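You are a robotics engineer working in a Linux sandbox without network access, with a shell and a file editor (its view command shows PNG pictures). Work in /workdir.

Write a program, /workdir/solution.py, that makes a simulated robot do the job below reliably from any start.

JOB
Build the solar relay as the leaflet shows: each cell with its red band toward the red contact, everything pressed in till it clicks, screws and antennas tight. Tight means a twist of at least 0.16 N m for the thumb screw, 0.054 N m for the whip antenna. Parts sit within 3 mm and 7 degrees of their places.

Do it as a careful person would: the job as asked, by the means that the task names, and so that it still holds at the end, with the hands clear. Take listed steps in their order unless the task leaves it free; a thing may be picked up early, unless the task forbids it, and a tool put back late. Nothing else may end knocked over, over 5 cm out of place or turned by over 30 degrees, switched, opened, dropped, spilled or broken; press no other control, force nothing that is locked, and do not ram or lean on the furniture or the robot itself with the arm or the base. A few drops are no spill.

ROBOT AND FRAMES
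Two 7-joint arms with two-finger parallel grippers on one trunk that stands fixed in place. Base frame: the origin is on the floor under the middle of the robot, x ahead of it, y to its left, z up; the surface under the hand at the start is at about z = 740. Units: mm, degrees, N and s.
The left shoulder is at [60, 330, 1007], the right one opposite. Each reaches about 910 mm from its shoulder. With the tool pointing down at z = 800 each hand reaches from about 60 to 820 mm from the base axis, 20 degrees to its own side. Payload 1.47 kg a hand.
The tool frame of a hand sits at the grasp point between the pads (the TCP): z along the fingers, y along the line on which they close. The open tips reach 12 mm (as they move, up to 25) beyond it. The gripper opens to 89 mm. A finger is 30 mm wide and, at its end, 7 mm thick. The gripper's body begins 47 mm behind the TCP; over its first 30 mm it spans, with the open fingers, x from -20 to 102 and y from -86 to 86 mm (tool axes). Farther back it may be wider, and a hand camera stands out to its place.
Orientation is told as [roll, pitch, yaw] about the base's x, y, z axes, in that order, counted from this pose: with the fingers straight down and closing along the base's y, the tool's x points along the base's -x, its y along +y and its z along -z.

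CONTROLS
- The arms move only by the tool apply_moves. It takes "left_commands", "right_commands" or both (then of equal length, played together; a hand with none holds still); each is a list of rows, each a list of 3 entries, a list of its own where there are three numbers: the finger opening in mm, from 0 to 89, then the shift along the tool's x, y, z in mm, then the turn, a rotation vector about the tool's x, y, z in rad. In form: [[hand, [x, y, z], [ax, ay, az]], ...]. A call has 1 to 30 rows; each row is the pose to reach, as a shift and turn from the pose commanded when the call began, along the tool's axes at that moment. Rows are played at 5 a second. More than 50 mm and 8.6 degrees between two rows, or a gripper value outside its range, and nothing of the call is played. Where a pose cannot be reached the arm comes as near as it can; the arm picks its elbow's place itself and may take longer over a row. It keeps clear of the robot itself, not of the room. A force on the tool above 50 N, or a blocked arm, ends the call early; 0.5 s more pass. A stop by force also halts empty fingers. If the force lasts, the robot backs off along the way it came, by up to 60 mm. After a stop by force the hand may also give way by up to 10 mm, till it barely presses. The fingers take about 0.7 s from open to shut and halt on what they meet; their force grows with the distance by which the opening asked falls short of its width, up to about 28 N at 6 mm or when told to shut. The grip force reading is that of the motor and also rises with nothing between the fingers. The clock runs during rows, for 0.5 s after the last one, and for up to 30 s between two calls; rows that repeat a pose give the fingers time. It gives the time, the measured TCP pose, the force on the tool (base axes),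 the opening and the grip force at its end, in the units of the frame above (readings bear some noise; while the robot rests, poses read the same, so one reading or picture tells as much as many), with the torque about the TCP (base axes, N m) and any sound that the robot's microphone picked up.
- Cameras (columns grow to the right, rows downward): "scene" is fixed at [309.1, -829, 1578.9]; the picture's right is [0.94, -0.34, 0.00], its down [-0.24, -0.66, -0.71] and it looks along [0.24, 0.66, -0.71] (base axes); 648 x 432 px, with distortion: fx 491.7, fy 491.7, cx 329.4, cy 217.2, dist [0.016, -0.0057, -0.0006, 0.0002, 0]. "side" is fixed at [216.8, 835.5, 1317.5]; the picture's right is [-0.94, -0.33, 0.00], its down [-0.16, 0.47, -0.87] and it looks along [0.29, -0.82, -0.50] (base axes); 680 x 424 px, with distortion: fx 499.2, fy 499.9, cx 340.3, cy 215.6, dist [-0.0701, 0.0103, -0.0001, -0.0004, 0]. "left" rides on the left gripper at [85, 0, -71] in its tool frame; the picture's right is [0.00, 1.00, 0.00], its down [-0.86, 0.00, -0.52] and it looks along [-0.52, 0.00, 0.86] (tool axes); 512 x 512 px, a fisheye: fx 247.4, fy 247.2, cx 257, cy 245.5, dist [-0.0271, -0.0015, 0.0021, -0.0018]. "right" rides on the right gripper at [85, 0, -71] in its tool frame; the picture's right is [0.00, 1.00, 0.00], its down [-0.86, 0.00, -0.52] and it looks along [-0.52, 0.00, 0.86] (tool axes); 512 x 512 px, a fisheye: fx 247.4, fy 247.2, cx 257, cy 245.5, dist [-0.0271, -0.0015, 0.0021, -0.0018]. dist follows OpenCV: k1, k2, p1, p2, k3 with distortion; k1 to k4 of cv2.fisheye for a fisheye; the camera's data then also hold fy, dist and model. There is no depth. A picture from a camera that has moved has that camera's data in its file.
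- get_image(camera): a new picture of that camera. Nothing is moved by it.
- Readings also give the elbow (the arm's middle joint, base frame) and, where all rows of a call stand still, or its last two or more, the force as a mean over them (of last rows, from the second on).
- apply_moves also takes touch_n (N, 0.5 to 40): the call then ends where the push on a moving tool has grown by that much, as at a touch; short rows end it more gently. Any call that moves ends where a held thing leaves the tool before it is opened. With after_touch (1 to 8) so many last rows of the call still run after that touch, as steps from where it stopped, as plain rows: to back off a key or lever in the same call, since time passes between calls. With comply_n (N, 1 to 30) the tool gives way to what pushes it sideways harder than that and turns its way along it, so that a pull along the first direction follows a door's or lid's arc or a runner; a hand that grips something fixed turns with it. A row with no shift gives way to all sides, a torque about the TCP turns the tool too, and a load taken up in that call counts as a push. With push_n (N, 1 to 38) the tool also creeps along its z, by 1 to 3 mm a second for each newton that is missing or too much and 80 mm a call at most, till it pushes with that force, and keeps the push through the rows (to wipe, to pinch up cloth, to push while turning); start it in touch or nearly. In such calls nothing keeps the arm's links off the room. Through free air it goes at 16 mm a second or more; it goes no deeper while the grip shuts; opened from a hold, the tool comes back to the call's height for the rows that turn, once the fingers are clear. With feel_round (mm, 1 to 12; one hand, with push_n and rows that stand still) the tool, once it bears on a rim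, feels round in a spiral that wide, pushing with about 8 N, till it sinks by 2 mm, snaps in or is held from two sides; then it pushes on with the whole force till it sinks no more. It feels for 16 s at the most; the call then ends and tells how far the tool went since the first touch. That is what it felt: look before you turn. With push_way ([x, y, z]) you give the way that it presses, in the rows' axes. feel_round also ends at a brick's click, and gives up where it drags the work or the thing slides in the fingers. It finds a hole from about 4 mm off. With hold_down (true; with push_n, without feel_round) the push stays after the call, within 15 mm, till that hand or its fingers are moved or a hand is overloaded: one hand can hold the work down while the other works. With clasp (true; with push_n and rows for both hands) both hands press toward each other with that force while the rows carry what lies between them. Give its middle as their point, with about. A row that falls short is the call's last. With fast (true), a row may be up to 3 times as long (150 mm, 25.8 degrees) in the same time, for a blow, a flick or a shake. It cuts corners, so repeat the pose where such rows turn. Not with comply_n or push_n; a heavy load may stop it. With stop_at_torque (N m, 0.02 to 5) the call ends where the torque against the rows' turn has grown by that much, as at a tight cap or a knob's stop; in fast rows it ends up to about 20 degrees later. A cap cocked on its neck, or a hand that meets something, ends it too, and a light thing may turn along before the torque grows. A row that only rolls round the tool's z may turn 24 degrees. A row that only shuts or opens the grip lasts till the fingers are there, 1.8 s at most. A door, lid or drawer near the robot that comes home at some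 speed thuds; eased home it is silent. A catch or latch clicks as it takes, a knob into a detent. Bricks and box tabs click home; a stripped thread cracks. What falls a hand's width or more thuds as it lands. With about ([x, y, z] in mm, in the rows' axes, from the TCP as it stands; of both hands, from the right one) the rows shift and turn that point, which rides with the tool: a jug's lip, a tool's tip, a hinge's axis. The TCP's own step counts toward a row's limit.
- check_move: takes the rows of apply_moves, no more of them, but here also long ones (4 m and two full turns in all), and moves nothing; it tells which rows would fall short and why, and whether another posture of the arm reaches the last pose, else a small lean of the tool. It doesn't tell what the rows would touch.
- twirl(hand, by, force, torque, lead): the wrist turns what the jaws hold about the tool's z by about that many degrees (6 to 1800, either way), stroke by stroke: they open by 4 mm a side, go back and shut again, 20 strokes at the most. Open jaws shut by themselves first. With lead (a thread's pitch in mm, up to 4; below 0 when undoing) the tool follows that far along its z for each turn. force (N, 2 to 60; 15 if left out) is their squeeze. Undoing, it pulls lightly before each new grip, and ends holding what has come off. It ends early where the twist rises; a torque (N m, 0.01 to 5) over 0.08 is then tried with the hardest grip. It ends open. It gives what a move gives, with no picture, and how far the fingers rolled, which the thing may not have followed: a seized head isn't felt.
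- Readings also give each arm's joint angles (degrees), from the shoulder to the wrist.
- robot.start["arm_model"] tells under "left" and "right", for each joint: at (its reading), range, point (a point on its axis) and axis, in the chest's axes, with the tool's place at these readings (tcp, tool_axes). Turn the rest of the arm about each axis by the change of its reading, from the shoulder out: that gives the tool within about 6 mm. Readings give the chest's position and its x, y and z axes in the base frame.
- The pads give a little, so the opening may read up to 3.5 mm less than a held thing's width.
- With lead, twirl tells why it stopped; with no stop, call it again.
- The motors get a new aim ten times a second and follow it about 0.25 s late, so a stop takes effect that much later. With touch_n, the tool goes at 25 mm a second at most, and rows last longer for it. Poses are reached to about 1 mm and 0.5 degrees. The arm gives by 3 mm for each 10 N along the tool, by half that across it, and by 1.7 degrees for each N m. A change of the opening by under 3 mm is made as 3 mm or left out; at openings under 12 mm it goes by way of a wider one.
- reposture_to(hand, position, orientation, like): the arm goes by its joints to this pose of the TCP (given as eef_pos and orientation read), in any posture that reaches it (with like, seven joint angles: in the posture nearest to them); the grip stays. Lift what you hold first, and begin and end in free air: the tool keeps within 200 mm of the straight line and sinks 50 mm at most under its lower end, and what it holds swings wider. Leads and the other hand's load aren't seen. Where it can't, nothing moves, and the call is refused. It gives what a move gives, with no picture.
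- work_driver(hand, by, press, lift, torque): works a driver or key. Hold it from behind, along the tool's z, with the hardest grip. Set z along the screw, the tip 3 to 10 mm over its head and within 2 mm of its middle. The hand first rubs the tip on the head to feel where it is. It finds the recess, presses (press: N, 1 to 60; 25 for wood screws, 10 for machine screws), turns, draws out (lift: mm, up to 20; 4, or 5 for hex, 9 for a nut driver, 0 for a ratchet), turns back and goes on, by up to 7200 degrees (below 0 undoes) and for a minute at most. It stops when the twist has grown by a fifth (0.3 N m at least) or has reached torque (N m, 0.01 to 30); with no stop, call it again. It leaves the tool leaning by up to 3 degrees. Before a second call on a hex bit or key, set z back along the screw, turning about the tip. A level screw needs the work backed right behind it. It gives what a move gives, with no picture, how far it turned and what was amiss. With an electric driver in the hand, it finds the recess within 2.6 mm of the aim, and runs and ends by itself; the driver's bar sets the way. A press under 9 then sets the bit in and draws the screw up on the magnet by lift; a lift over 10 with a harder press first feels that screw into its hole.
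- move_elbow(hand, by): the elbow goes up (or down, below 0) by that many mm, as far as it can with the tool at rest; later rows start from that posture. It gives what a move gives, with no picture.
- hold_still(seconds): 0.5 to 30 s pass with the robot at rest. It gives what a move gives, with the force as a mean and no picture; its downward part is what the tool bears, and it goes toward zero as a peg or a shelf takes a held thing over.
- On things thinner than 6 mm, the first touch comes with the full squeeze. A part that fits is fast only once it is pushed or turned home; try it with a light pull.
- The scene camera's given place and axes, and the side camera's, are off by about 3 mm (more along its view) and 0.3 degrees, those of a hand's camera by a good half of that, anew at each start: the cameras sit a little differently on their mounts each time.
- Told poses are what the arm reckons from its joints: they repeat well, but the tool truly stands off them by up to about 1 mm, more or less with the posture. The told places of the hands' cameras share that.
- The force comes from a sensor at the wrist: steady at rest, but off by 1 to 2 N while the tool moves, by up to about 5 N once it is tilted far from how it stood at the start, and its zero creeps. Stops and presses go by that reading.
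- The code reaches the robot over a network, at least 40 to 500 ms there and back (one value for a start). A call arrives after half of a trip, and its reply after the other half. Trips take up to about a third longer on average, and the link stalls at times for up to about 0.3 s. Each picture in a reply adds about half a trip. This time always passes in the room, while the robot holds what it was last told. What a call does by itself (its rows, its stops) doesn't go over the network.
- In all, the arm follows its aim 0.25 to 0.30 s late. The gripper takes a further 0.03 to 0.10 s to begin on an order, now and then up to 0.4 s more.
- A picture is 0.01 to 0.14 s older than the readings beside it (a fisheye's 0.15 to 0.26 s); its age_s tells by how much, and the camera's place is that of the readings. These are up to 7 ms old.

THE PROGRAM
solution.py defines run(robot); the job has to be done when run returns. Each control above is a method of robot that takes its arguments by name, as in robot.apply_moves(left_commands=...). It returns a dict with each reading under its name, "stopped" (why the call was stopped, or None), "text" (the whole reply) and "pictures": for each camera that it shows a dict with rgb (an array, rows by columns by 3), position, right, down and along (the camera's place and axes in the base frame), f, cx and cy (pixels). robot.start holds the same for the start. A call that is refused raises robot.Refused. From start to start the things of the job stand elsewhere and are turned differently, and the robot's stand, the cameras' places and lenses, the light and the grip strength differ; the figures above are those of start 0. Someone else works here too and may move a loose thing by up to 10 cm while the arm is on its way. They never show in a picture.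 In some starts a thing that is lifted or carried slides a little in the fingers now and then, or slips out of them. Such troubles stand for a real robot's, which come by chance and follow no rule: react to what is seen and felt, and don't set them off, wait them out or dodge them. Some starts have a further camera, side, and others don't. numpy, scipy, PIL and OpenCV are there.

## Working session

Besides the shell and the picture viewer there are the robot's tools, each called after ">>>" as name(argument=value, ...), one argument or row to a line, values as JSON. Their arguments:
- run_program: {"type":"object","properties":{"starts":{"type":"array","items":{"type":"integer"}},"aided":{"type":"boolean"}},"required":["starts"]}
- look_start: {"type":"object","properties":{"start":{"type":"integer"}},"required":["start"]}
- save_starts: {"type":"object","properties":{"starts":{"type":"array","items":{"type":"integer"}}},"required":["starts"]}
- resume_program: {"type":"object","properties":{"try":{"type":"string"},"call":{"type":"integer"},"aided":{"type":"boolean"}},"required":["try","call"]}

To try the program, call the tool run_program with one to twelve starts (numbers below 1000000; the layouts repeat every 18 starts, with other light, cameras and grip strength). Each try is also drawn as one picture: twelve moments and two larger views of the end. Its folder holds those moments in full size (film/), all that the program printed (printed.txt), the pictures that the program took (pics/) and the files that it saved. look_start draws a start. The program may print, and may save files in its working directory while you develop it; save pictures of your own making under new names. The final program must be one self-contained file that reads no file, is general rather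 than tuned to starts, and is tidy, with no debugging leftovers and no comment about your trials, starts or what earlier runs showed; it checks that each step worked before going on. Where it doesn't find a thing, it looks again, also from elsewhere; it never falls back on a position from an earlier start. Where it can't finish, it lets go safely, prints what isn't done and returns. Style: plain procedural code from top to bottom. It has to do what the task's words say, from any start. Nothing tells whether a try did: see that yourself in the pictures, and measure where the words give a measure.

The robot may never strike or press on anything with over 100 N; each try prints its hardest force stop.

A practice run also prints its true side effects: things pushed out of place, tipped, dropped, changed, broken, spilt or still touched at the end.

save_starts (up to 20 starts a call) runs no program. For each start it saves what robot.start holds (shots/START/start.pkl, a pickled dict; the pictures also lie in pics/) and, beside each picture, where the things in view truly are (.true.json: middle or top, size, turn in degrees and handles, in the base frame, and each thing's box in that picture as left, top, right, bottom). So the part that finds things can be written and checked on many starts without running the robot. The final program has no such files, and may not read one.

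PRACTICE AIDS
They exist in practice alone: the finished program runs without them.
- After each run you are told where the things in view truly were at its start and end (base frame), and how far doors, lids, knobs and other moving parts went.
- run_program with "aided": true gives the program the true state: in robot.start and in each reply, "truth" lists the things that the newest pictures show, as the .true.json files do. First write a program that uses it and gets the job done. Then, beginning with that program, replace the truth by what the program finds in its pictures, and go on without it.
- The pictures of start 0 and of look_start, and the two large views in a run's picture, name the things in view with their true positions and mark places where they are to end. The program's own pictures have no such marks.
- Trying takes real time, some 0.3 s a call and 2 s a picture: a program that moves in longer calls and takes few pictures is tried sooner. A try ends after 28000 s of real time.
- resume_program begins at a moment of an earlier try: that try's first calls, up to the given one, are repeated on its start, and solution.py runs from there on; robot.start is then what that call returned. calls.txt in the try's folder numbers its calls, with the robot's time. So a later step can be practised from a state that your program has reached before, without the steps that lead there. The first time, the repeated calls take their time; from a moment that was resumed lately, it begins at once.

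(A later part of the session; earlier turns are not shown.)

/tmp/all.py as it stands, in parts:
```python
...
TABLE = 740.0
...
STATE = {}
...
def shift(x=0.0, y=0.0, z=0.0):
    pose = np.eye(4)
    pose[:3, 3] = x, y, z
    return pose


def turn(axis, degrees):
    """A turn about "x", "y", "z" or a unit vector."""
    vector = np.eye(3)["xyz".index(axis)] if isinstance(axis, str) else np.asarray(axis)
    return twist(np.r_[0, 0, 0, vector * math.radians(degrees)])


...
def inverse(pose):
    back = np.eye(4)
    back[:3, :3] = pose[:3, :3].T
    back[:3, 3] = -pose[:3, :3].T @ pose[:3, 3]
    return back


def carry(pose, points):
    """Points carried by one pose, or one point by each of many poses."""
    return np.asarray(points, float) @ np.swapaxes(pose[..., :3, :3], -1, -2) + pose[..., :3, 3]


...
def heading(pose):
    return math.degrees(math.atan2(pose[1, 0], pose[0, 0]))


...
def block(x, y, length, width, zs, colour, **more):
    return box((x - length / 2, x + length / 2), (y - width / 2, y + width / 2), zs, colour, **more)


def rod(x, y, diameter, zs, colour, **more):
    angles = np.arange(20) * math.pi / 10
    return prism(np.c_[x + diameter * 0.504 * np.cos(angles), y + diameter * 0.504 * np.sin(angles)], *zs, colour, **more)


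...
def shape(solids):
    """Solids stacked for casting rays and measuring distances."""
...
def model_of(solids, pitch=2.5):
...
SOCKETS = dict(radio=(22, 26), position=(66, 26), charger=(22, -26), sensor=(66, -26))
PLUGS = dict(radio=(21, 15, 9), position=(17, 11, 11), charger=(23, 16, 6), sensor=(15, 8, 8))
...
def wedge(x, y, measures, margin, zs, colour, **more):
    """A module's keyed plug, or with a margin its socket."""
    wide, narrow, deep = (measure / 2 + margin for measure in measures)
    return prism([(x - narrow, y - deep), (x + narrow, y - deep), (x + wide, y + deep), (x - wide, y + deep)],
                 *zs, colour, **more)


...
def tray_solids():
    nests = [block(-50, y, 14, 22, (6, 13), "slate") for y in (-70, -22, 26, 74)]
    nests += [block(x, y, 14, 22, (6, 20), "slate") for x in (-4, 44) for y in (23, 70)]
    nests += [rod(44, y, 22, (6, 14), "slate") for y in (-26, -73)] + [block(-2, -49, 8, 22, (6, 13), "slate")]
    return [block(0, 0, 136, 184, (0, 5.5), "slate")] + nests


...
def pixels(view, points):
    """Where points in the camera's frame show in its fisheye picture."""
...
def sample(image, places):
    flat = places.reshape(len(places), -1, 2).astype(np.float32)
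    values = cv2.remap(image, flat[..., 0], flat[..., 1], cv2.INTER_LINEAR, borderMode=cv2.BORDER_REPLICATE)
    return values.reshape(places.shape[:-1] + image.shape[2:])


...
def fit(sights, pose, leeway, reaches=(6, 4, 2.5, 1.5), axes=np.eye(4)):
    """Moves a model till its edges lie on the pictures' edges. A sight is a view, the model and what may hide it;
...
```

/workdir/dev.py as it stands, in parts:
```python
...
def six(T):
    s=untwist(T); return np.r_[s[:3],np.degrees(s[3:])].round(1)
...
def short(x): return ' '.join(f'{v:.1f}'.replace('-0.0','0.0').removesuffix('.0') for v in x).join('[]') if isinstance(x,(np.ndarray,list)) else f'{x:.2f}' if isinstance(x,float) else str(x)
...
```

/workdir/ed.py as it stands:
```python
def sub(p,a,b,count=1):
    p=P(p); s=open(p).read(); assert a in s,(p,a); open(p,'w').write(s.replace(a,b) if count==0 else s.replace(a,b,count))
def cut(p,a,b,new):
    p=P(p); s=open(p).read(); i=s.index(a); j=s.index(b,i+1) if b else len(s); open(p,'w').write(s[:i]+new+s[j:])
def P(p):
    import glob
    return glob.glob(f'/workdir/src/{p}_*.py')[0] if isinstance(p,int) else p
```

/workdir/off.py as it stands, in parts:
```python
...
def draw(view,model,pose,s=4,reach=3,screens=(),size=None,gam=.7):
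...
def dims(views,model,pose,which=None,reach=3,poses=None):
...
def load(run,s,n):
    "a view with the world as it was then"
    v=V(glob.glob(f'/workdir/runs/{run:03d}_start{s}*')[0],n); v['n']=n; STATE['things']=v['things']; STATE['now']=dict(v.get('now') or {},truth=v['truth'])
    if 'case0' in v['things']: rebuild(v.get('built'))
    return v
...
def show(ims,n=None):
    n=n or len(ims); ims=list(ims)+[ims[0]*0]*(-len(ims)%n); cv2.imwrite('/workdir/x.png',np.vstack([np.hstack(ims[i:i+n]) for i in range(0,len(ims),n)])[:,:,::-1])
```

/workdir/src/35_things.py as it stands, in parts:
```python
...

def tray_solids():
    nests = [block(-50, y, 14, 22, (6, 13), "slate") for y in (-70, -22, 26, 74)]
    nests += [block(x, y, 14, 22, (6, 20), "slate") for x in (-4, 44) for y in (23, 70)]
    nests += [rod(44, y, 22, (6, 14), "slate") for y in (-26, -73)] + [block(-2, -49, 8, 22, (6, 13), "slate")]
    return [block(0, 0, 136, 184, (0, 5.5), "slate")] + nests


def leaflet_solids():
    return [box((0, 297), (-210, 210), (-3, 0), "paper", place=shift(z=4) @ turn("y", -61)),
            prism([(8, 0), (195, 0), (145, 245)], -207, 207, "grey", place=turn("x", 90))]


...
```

View /workdir/x.png

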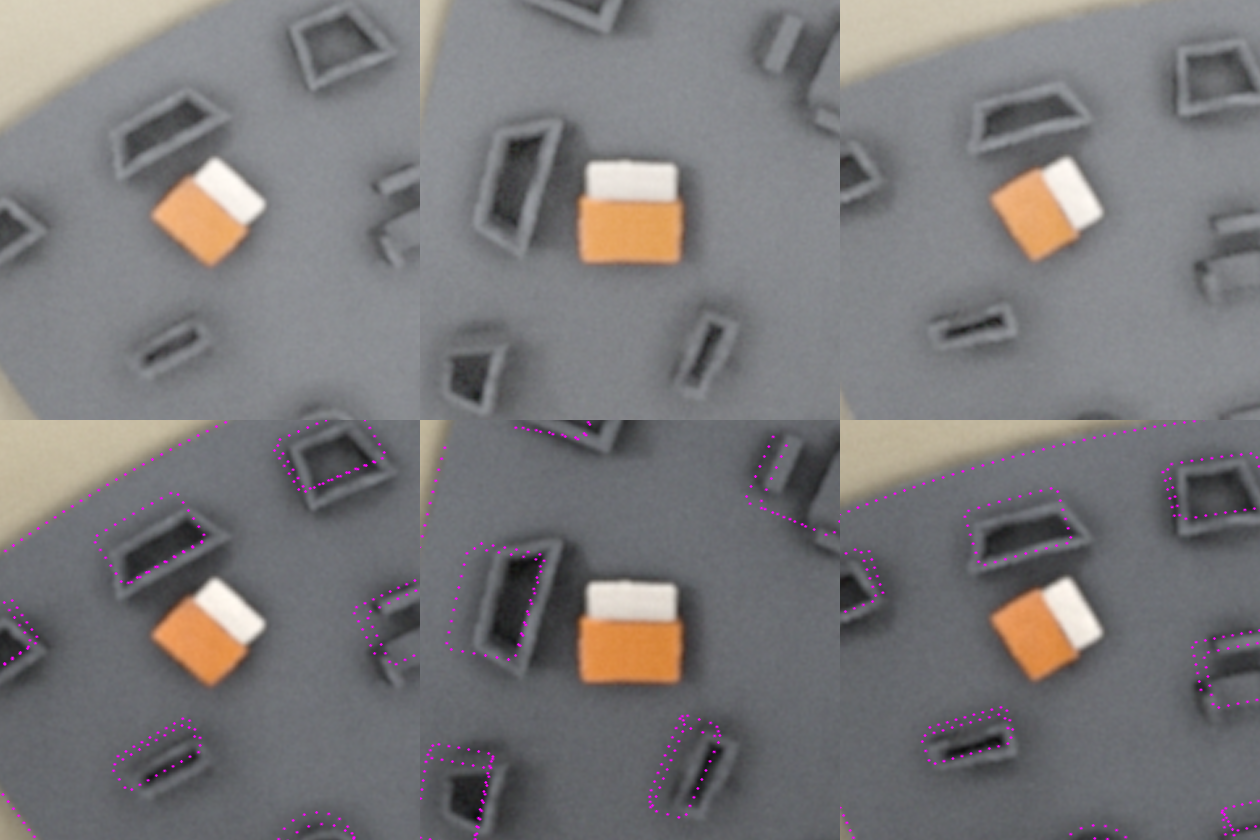

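```bash
cd /workdir && export OMP_NUM_THREADS=1; cat > t10.py <<'EOF'
exec(open('off.py').read())
vs=[load(22,2,k) for k in (36,37,38,39,40,42,44)]
tray=STATE['things']['tray0']; P=tray['pose']; P=shift(*P[:2,3],TABLE)@turn('z',heading(P))
base=model_of(tray_solids()[:1]); P,s=fit([(v,base,[]) for v in vs],P,[4,4,.01,.01,.01,2]); print(six(P),s); dims(vs,base,P)
def ortho(v,z,sc=4):
    g=np.stack(np.meshgrid(np.arange(-75,75,1/sc),np.arange(100,-100,-1/sc)),-1); pts=carry(inverse(v['camera'])@P,np.dstack([g,np.full(g.shape[:2],z)]))
    im=(255*(np.clip(sample(v['image'],pixels(v,pts)),0,255)/160).clip(0,1)**.9).astype(np.uint8)
    for x in range(-70,71,10): cv2.line(im,((x+75)*sc,0),((x+75)*sc,8 if x%50 else 16),(255,0,0)); 
    for y in range(-90,91,10): cv2.line(im,(0,(100-y)*sc),(8 if y%50 else 16,(100-y)*sc),(255,0,0))
    return im
print([short(carry(inverse(P),v['camera'][:3,3])) for v in vs])
show([ortho(vs[0],13),ortho(vs[2],13),ortho(vs[4],13)])
EOF
python t10.py
```

```text
[ 5.664e+02 -2.100e+01  7.400e+02  0.000e+00 -0.000e+00  3.000e-01] 0.47934529003839677
 0 slate  mid   -0.2    0.7 size 135.0 184.6 z   1.8   6.4 | d [ 0.3  0.4  1.8 -0.7  1.   0.9] w 608
['[-35.4 -17.9 166.8]', '[-90.9 15.2 138.5]', '[-33.4 8.9 137.5]', '[-50.7 72.4 108.6]', '[-19.4 -24 191.3]', '[-42.9 -17 167.2]', '[-1.3 -35.9 166.5]']
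```

View /workdir/x.png

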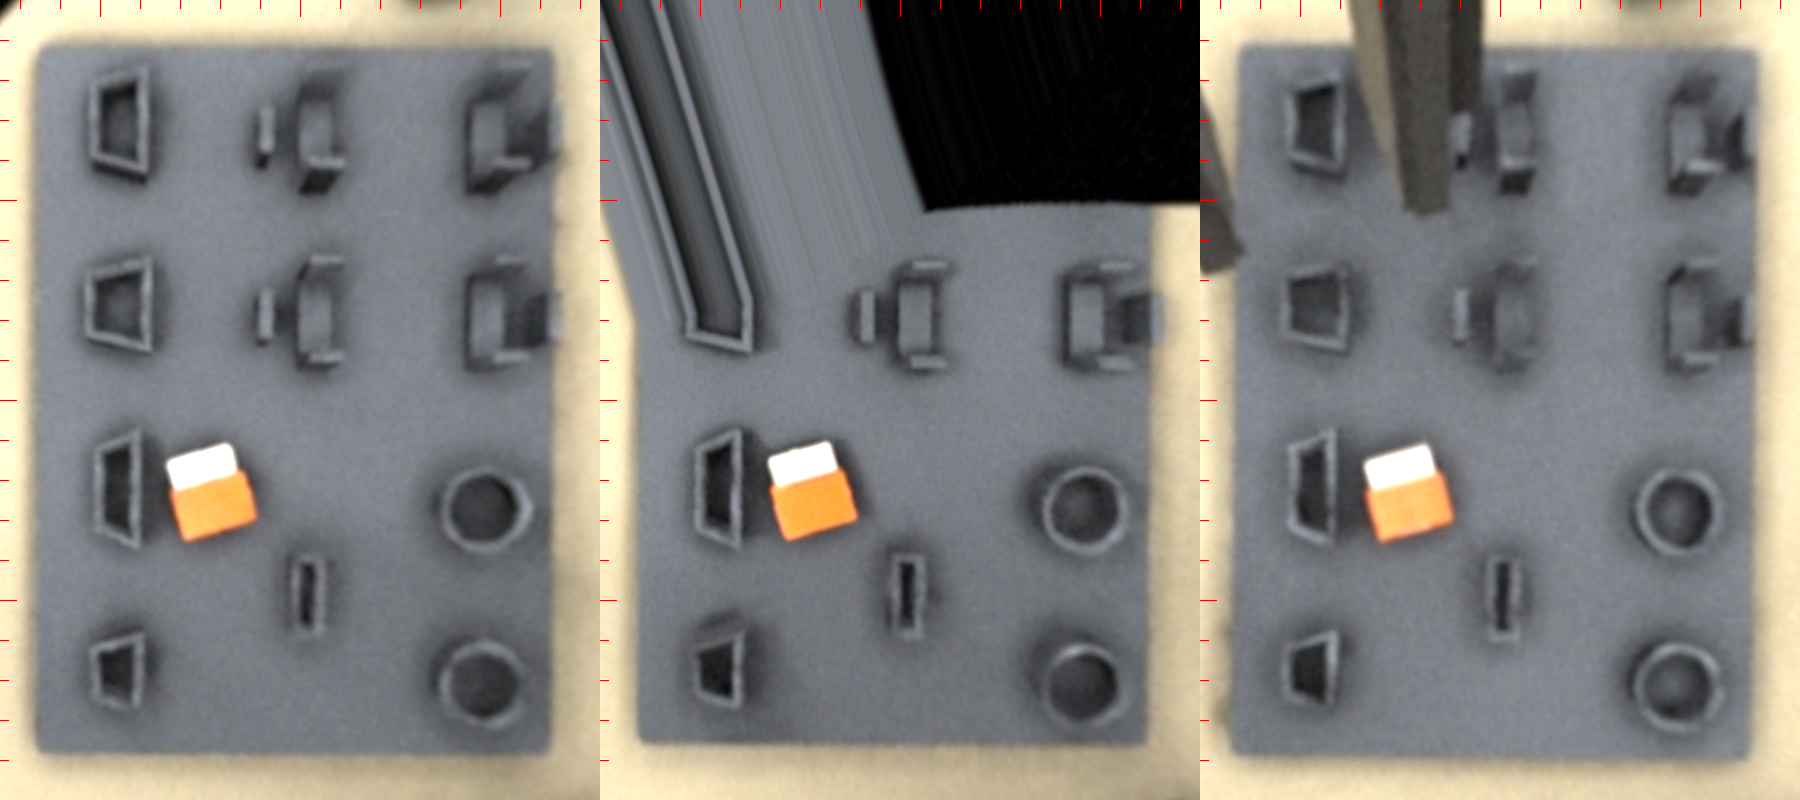

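```bash
cd /workdir && export OMP_NUM_THREADS=1; python - <<'EOF'
from ed import *
cut(35,'def tray_solids','def leaflet_solids','''def tray_solids():
    nests = [wedge(y, 45.5, PLUGS[kind], 2.5, (6, 13), "slate", place=turn("z", 90) @ turn("z", 180) @ shift(0, -91))
             for kind, y in zip(SOCKETS, (-69, -23, 23, 69))]
    for y in (21, 67):
        nests += [block(x, y, 9, 26, (6, 21), "slate") for x in (3, 45)] + [block(x, y, 3.5, 12, (6, 19), "slate") for x in (-10, 58)]
    nests += [rod(44.5, y, 21.5, (6, 15), "slate") for y in (-28, -71)] + [block(1.5, -49, 7.5, 21, (6, 13), "slate")]
    return [block(0, 0, 135.5, 184.5, (0, 6), "slate")] + nests


''')
sub(35,'''[wedge(y, 45.5, PLUGS[kind], 2.5, (6, 13), "slate", place=turn("z", 90) @ turn("z", 180) @ shift(0, -91))
             for kind, y in zip(SOCKETS, (-69, -23, 23, 69))]''','''[wedge(x, -45.5, PLUGS[kind], 2.5, (6, 13), "slate", place=turn("z", -90))
             for kind, x in zip(SOCKETS, (-69, -23, 23, 69))]''')
EOF
cat > t10.py <<'EOF'
exec(open('off.py').read())
vs=[load(22,2,k) for k in (36,37,38,39,40,41,42,43,44,45)]
tray=STATE['things']['tray0']; P=tray['pose']; P=shift(*P[:2,3],TABLE)@turn('z',heading(P))
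m=model_of(tray_solids(),1.5); P,s=fit([(v,m,[]) for v in vs],P,[4,4,1,.01,.01,2]); print(six(P),s); dims(vs,m,P)
show([draw(v,m,P,size=640,gam=.5) for v in (vs[0],vs[3])])
EOF
python t10.py
```

```text
[ 5.658e+02 -2.060e+01  7.403e+02  0.000e+00 -0.000e+00 -1.000e-01] 0.4602824161776507
 0 slate  mid   -0.0    0.1 size 135.9 185.6 z  -0.8   5.4 | d [-0.2 -0.4 -0.8  0.2  0.7 -0.6] w 1380
 1 slate  mid  -45.6   68.9 size  13.9  26.3 z   6.4  13.3 | d [-0.  -0.2  0.4 -0.2  0.1  0.3] w 77
 2 slate  mid  -45.5   23.0 size  15.1  23.1 z   6.1  13.5 | d [ 0.5 -0.6  0.1 -0.4  0.6  0.5] w 80
 3 slate  mid  -45.4  -23.1 size  10.1  28.7 z   6.2  13.1 | d [ 0.6 -0.4  0.2 -0.3  0.3  0.1] w 76
 4 slate  mid  -45.4  -68.9 size  11.7  20.8 z   6.1  13.0 | d [ 0.7 -0.3  0.1 -0.6  0.5 -0. ] w 64
 5 slate  mid    3.3   20.4 size   8.7  25.3 z   6.1  20.2 | d [ 0.4 -0.2  0.1  0.1 -0.9 -0.8] w 48
 6 slate  mid   45.4   20.3 size   9.9  25.5 z   6.1  21.2 | d [-0.  -0.4  0.1  0.9 -0.9  0.2] w 59
 7 slate  mid   -9.7   20.1 size   3.2  11.9 z   6.1  18.4 | d [ 0.4 -0.8  0.1  0.1 -0.9 -0.6] w 34
 8 slate  mid   58.8   20.4 size   1.9  11.2 z   5.9  19.1 | d [ 1.6 -0.3 -0.1 -0.  -1.   0.1] w 53
 9 slate  mid    3.5   66.8 size   7.9  26.3 z   6.3  20.7 | d [ 1.1 -0.4  0.3 -0.  -0.1 -0.3] w 66
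10 slate  mid   46.0   67.0 size  10.5  26.7 z   6.1  20.5 | d [ 0.3 -0.4  0.1  1.7  0.3 -0.5] w 72
11 slate  mid   -9.7   66.3 size   3.2  11.8 z   6.1  18.0 | d [ 0.5 -0.6  0.1  0.1 -0.8 -1. ] w 38
12 slate  mid   58.4   66.8 size   3.1  11.3 z   5.8  19.0 | d [ 0.6  0.2 -0.2  0.1 -0.5  0. ] w 50
13 slate  mid   45.0  -27.9 size  21.7  21.6 z   6.6  14.2 | d [ 0.5  0.1  0.6  0.5  0.  -0.8] w 66
14 slate  mid   45.1  -71.5 size  21.8  21.6 z   6.8  13.7 | d [ 0.6 -0.5  0.8  0.7 -0.6 -1.3] w 69
15 slate  mid    1.8  -49.1 size   7.4  20.0 z   6.2  12.5 | d [ 0.4  0.4  0.2  0.3 -0.6 -0.5] w 48
```

View /workdir/x.png

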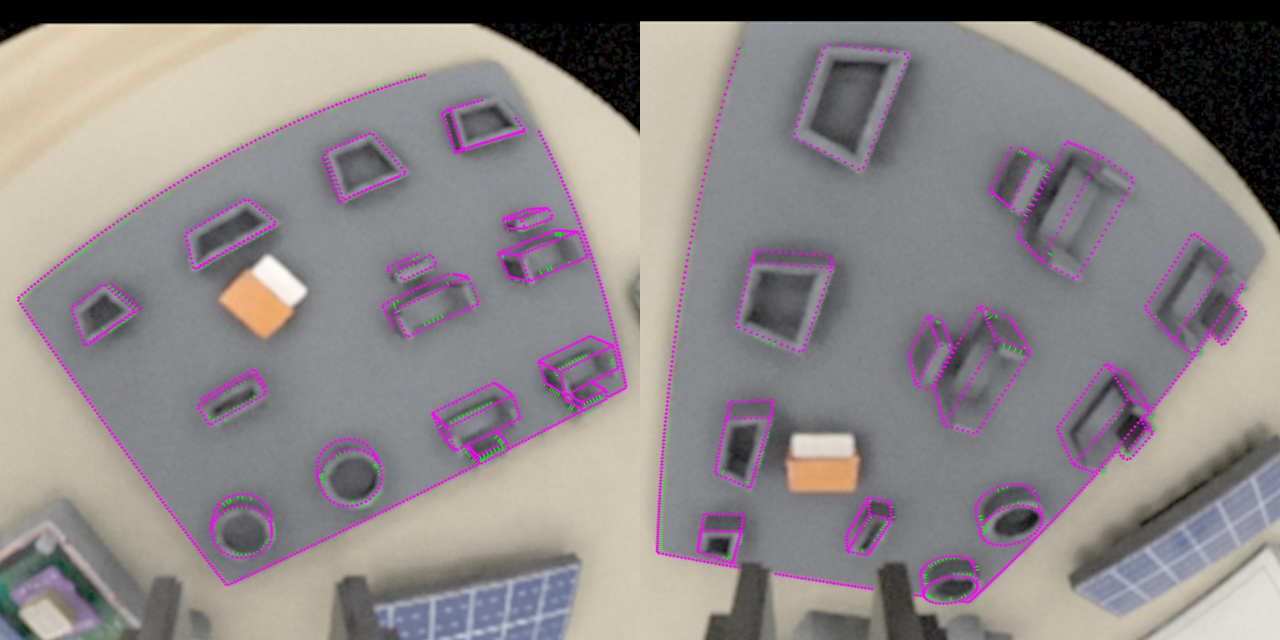

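```bash
cd /workdir && wc -l src/*.py && cat src/10_core.py src/20_arm.py src/30_shapes.py
```

```text
   84 src/10_core.py
   82 src/20_arm.py
  166 src/30_shapes.py
  194 src/35_things.py
  161 src/40_vision.py
   84 src/50_room.py
  161 src/55_motion.py
   70 src/57_look.py
  239 src/58_search.py
  151 src/59_find.py
  299 src/60_plan.py
  192 src/70_steps.py
  198 src/80_job.py
 2081 total
"""Builds the solar relay of the leaflet. Lengths are in mm, angles in degrees, poses are 4x4 matrices."""
import functools
import itertools
import math
import time

import cv2
import numpy as np
from scipy import ndimage
from scipy.spatial.transform import Rotation

HANDS = ("right", "left")
TABLE = 740.0
UP = np.array([0.0, 0.0, 1.0])
STATE = {}


# ---------------------------------------------------------------- poses

def shift(x=0.0, y=0.0, z=0.0):
    pose = np.eye(4)
    pose[:3, 3] = x, y, z
    return pose


def turn(axis, degrees):
    """A turn about "x", "y", "z" or a unit vector."""
    vector = np.eye(3)["xyz".index(axis)] if isinstance(axis, str) else np.asarray(axis)
    return twist(np.r_[0, 0, 0, vector * math.radians(degrees)])


def twist(six):
    """The pose given by a shift and a rotation vector (rad)."""
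    pose = shift(*six[:3])
    pose[:3, :3] = cv2.Rodrigues(np.array(six[3:], float))[0]
    return pose


def untwist(pose):
    return np.r_[pose[:3, 3], Rotation.from_matrix(pose[:3, :3]).as_rotvec()]


def inverse(pose):
    back = np.eye(4)
    back[:3, :3] = pose[:3, :3].T
    back[:3, 3] = -pose[:3, :3].T @ pose[:3, 3]
    return back


def carry(pose, points):
    """Points carried by one pose, or one point by each of many poses."""
    return np.asarray(points, float) @ np.swapaxes(pose[..., :3, :3], -1, -2) + pose[..., :3, 3]


def unit(vectors):
    return vectors / (np.linalg.norm(vectors, axis=-1, keepdims=True) + 1e-12)


def apart(one, other):
    """Distance and angle between two poses."""
    six = untwist(inverse(one) @ other)
    return np.linalg.norm(six[:3]), math.degrees(np.linalg.norm(six[3:]))


def heading(pose):
    return math.degrees(math.atan2(pose[1, 0], pose[0, 0]))


def lifted(pose, height):
    return shift(z=height) @ pose


def between(start, end, count):
    """Evenly spaced poses along the straight way, the end included."""
    six = untwist(inverse(start) @ end)
    return np.array([start @ twist(six * (k + 1) / count) for k in range(count)])


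def lean(poses):
    """How far tool poses lean from straight down."""
    return np.degrees(np.arccos(np.clip(-poses[..., 2, 2], -1, 1)))


DOWN = np.diag([-1.0, 1.0, -1.0, 1.0])


# ---------------------------------------------------------------- arm model

def chain(hand, joints):
    """Tool poses, joint places and joint axes for rows of joint angles."""
    arm = STATE["arms"][hand]
    angles = np.radians(joints - arm["at"])
    frames = np.broadcast_to(np.eye(3), (len(joints), 3, 3))
    origins = np.zeros((len(joints), 3))
    places, axes = [], []
    for axis, point, angle in zip(arm["axis"], arm["point"], angles.T):
        places.append(frames @ point + origins)
        axes.append(frames @ axis)
        cross = np.cross(np.eye(3), axis)
        frames = frames @ (np.eye(3) + np.sin(angle)[:, None, None] * cross
                           + (1 - np.cos(angle))[:, None, None] * (cross @ cross))
        origins = places[-1] - frames @ point
    poses = np.tile(np.eye(4), (len(joints), 1, 1))
    poses[:, :3, :3] = frames @ arm["tool_axes"].T
    poses[:, :3, 3] = frames @ arm["tcp"] + origins
    return poses, np.stack(places, 1), np.stack(axes, 1)


def solve(hand, poses, swivel=0.0, seeds=None):
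    """Elbow-up joint angles for tool poses, with the third joint at swivel; and whether each pose is met."""
    arm = STATE["arms"][hand]
    poses = np.asarray(poses)
    if seeds is None:
        wrists = poses[:, :3, 3] - 240 * poses[:, :3, 2] - arm["point"][0]
        joints = np.tile([0.0, 30, swivel, 100, 0, 70, 0], (len(poses), 1))
        joints[:, 0] = np.degrees(np.arctan2(wrists[:, 1], wrists[:, 0])) * arm["axis"][0, 2]
        between = np.swapaxes(chain(hand, joints)[0][:, :3, :3], 1, 2) @ poses[:, :3, :3]
        joints[:, 6] = arm["roll"] * np.degrees(np.arctan2(between[:, 1, 0] - between[:, 0, 1],
                                                           between[:, 0, 0] + between[:, 1, 1]))
    else:
        joints = np.array(seeds, float)
    free = [0, 1, 3, 4, 5, 6]
    for _ in range(22):
        now, places, axes = chain(hand, joints)
        off = poses[:, :3, 3] - now[:, :3, 3]
        spin = Rotation.from_matrix(poses[:, :3, :3] @ np.swapaxes(now[:, :3, :3], 1, 2)).as_rotvec()
        miss = np.concatenate([off, 250 * spin], 1)
        if np.abs(miss).max() < 0.2:
            break
        slope = np.concatenate([np.cross(axes, now[:, None, :3, 3] - places), 250 * axes], 2)[:, free]
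        step = np.linalg.solve(slope @ np.swapaxes(slope, 1, 2) + 100 * np.eye(6), slope @ miss[..., None])[..., 0]
        joints[:, free] += np.degrees(step) / np.maximum(1, np.abs(step).max(1, keepdims=True) / 0.5)
        joints[:, 3] = np.maximum(joints[:, 3], 22)
    if seeds is None:
        joints[:, 6] = (joints[:, 6] + 180) % 360 - 180
    inside = ((joints > arm["range"][:, 0] + 7) & (joints < arm["range"][:, 1] - 7)).all(1)
    return joints, inside & (np.linalg.norm(miss, axis=1) < 1.5) & (joints[:, 3] > 28) & (joints[:, 5] > -5)


def postures(hand, poses):
    """For each tool pose the joint angles, and how awkward they are; infinite where it is out of reach."""
    poses = np.asarray(poses)
    joints, costs = np.zeros((len(poses), 7)), np.full(len(poses), np.inf)
    wrists = poses[:, :3, 3] - 260 * poses[:, :3, 2] - STATE["arms"][hand]["point"][0]
    left = (np.linalg.norm(wrists, axis=1) < 745) & (np.linalg.norm(wrists[:, :2], axis=1) > 170)
    for swivel in (0, 35, -35):
        if left.any():
            joints[left], met = solve(hand, poses[left], swivel)
            costs[left] = np.where(met, abs(swivel) / 35, np.inf)
            left &= np.isinf(costs) & (np.abs(joints[:, 6]) > 150)
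    for spare in (joints[:, 3] - 28, joints[:, 5] + 5, 168 - np.abs(joints[:, 6]), 168 - np.abs(joints[:, 4])):
        costs += 2 * np.maximum(1 - spare / 22, 0) ** 2
    return joints, costs


def read_arms(start):
    chest = np.array(start["chest position"], float)
    axes = np.array(start["chest axes"], float)
    STATE["arms"] = {}
    for hand in HANDS:
        told = {key: np.array(value, float) for key, value in start["arm_model"][hand].items()}
        arm = dict(at=told["at"], range=told["range"], axis=unit(told["axis"] @ axes),
                   point=told["point"] @ axes + chest, tcp=told["tcp"] @ axes + chest,
                   tool_axes=told["tool_axes"] @ axes)
        arm["roll"] = np.sign(arm["axis"][6] @ arm["tool_axes"][2])
        STATE["arms"][hand] = arm


# ---------------------------------------------------------------- shapes

# Each colour with the least and most light on it, and the most white sheen.
COLOURS = dict(
    mat=((168, 156, 127), 0.5, 1.2, 0), paper=((208, 204, 194), 0.7, 1.15, 0), black=((48, 47, 45), 0.3, 1.5, 0),
    slate=((80, 80, 83), 0.4, 1.4, 0), grey=((138, 141, 138), 0.72, 1.25, 0), steel=((172, 166, 155), 0.35, 1.45, 0),
    white=((218, 214, 202), 0.4, 1.1, 0), cream=((222, 214, 188), 0.3, 1.1, 0), brass=((190, 140, 55), 0.25, 1.3, 60),
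    yellow=((160, 138, 42), 0.5, 1.15, 75), orange=((212, 120, 55), 0.28, 1.1, 45), red=((150, 40, 36), 0.35, 1.25, 75),
    purple=((66, 38, 84), 0.55, 1.25, 80), blue=((38, 58, 100), 0.55, 1.2, 80), navy=((45, 54, 100), 0.6, 1.2, 70),
    teal=((58, 142, 138), 0.35, 1.1, 35), green=((52, 104, 48), 0.35, 1.2, 35), board=((35, 92, 58), 0.5, 1.15, 75),
    pink=((140, 112, 105), 0.6, 1.4, 0))
NAMES = list(COLOURS)
SIGHTS = unit(np.array([(math.cos(2.39996 * k) * math.sqrt(1 - z * z), math.sin(2.39996 * k) * math.sqrt(1 - z * z), z)
                        for k, z in enumerate(np.linspace(-0.99, 0.99, 120))]))


def prism(outline, low, high, colour, taper=1.0, flat=False, place=np.eye(4)):
    """A convex solid between two heights. A flat one is only print on a face."""
    outline = np.array(outline, float)
    middle = outline.mean(0)
    count = len(outline)
    foot = carry(place, np.c_[outline, np.full(count, low)])
    top = carry(place, np.c_[middle + (outline - middle) * taper, np.full(count, high)])
    sides = unit(np.cross(np.roll(foot, -1, 0) - foot, top - foot))
    normals = np.r_[sides, [-place[:3, 2], place[:3, 2]]]
    offsets = (normals * np.r_[foot, foot[:1], top[:1]]).sum(1)
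    return dict(foot=foot, top=top, normals=normals, offsets=offsets, colour=NAMES.index(colour), flat=flat)


def box(xs, ys, zs, colour, **more):
    return prism([(xs[0], ys[0]), (xs[1], ys[0]), (xs[1], ys[1]), (xs[0], ys[1])], *zs, colour, **more)


def block(x, y, length, width, zs, colour, **more):
    return box((x - length / 2, x + length / 2), (y - width / 2, y + width / 2), zs, colour, **more)


def rod(x, y, diameter, zs, colour, **more):
    angles = np.arange(20) * math.pi / 10
    return prism(np.c_[x + diameter * 0.504 * np.cos(angles), y + diameter * 0.504 * np.sin(angles)], *zs, colour, **more)


def label(x, y, length, width, z, colour):
    return block(x, y, length, width, (z - 0.1, z + 0.1), colour, flat=True)


def hole(x, y, diameter, z, colour="black"):
    return rod(x, y, diameter, (z - 0.1, z + 0.1), colour, flat=True)


def moved(solid, pose):
    normals = solid["normals"] @ pose[:3, :3].T
    return dict(solid, foot=carry(pose, solid["foot"]), top=carry(pose, solid["top"]), normals=normals,
                offsets=solid["offsets"] + normals @ pose[:3, 3])


def shape(solids):
    """Solids stacked for casting rays and measuring distances."""
    corners = np.concatenate([np.r_[solid["foot"], solid["top"]] for solid in solids])
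    middle = (corners.min(0) + corners.max(0)) / 2
    return dict(solids=solids, corners=corners, middle=middle, radius=np.linalg.norm(corners - middle, axis=1).max(),
                normals=np.concatenate([solid["normals"] for solid in solids]),
                offsets=np.concatenate([solid["offsets"] for solid in solids]),
                starts=np.cumsum([0] + [len(solid["offsets"]) for solid in solids[:-1]]),
                colours=np.array([solid["colour"] for solid in solids]))


def cast(model, origins, ways):
    """For rays in the model's frame: the distance to the first solid and that solid's index."""
    along = (ways @ model["normals"].T).astype(np.float32)
    along[along == 0] = 1e-9
    steps = (model["offsets"] - origins @ model["normals"].T).astype(np.float32) / along
    enter = np.maximum.reduceat(np.where(along < 0, steps, -np.inf), model["starts"], axis=1)
    leave = np.minimum.reduceat(np.where(along > 0, steps, np.inf), model["starts"], axis=1)
    enter[(enter > leave) | (leave < 0)] = np.inf
    return enter.min(1), enter.argmin(1)


def distance(model, points):
    """About how far points in the model's frame lie outside it; below 0 inside."""
    heights = points @ model["normals"].T - model["offsets"]
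    return np.maximum.reduceat(heights, model["starts"], axis=1).min(1)


def spread(start, end, pitch):
    count = max(1, round(np.linalg.norm(end - start) / pitch))
    return start + (end - start) * ((np.arange(count) + 0.5) / count)[:, None]


def edges_of(solids, pitch):
    """Points on the solids' edges: place, direction, the normals of both faces, the solid's index, a length."""
    rows = []
    for index, solid in enumerate(solids):
        foot, top, normals = solid["foot"], solid["top"], solid["normals"]
        for k in range(len(foot)):
            lines = [(top[k - 1], top[k], k - 1, -1)]
            if not solid["flat"]:
                lines += [(foot[k - 1], foot[k], k - 1, -2), (foot[k], top[k], k - 1, k)]
            for start, end, one, other in lines:
                points = spread(start, end, pitch)
                rest = np.r_[unit(end - start), normals[one % len(foot)], normals[other], index,
                             np.linalg.norm(end - start) / len(points)]
                rows.append(np.c_[points, np.tile(rest, (len(points), 1))])
    return np.concatenate(rows)


def skin_of(model, count):
    """Evenly strewn points on the outer surface: place, colour, and the area that each shows along every sight."""
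    faces = []
    for solid in model["solids"]:
        foot, top = solid["foot"], solid["top"]
        for k in range(len(foot)):
            faces += [(foot[k - 1], foot[k], top[k]), (foot[k - 1], top[k], top[k - 1]),
                      (top.mean(0), top[k - 1], top[k]), (foot.mean(0), foot[k], foot[k - 1])]
    faces = np.array(faces)
    normals = np.cross(faces[:, 1] - faces[:, 0], faces[:, 2] - faces[:, 0]) / 2
    areas = np.cumsum(np.linalg.norm(normals, axis=1))
    picks = np.searchsorted(areas, (np.arange(count) + 0.5) / count * areas[-1])
    root, share = np.sqrt(np.arange(count) * 0.7548777 % 1), np.arange(count) * 0.5698403 % 1
    points = (np.c_[1 - root, root * (1 - share), root * share][:, :, None] * faces[picks]).sum(1)
    normals = unit(normals[picks])
    depth, first = cast(model, points + 0.5 * normals, -normals)
    outer = depth > 0.45
    points, normals, first = points[outer], normals[outer], first[outer]
    shown = [np.maximum(normals @ sight, 0) * np.isinf(cast(model, points + 0.3 * normals, np.tile(sight, (len(points), 1)))[0])
             for sight in SIGHTS]
    return dict(points=points, colours=model["colours"][first], shown=np.array(shown) * areas[-1] / count)


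def strew(weights, count):
    """Indices that follow the weights evenly."""
    return np.searchsorted(np.cumsum(weights), (np.arange(count) + 0.5) / count * weights.sum())


def facing(edges, sights):
    """Which edge points lie on an outline or a crease, seen from these directions."""
    one, other = (edges[:, 6:9] * sights).sum(1), (edges[:, 9:12] * sights).sum(1)
    sharp = (edges[:, 6:9] * edges[:, 9:12]).sum(1) < 0.7
    return (((one * other < 0) | (sharp & (np.minimum(one, other) > 0)))
            & (np.abs((edges[:, 3:6] * sights).sum(1)) < 0.93))


def looks_of(model):
    """For every sight a few points of the skin, of the edges and just along them; and the area and length they stand for."""
    count, skin = int(np.clip(2.5 * model["radius"], 56, 220)), model["skin"]
    looks = dict(points=[], colours=[], area=skin["shown"].sum(1), length=[])
    for sight, shown in zip(SIGHTS, skin["shown"]):
        edges = model["edges"][facing(model["edges"], sight)]
        edges = edges[np.isinf(cast(model, edges[:, :3] + 0.7 * sight, sight[None])[0])]
        lengths = edges[:, 13] * np.linalg.norm(np.cross(edges[:, 3:6], sight), axis=1)
        on_skin, edges = strew(shown, count), edges[strew(lengths, count)]
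        looks["points"].append(np.r_[skin["points"][on_skin], edges[:, :3], edges[:, :3] + edges[:, 3:6]])
        looks["colours"].append(skin["colours"][on_skin])
        looks["length"].append(lengths.sum())
    return {key: np.array(values, int if key == "colours" else np.float32) for key, values in looks.items()}


def model_of(solids, pitch=2.5):
    model = shape(solids)
    model["pieces"] = [shape([solid]) for solid in solids if not solid["flat"]]
    model["edges"] = edges_of(solids, pitch)
    model["skin"] = skin_of(model, 900)
    model["looks"] = looks_of(model)
    return model
```

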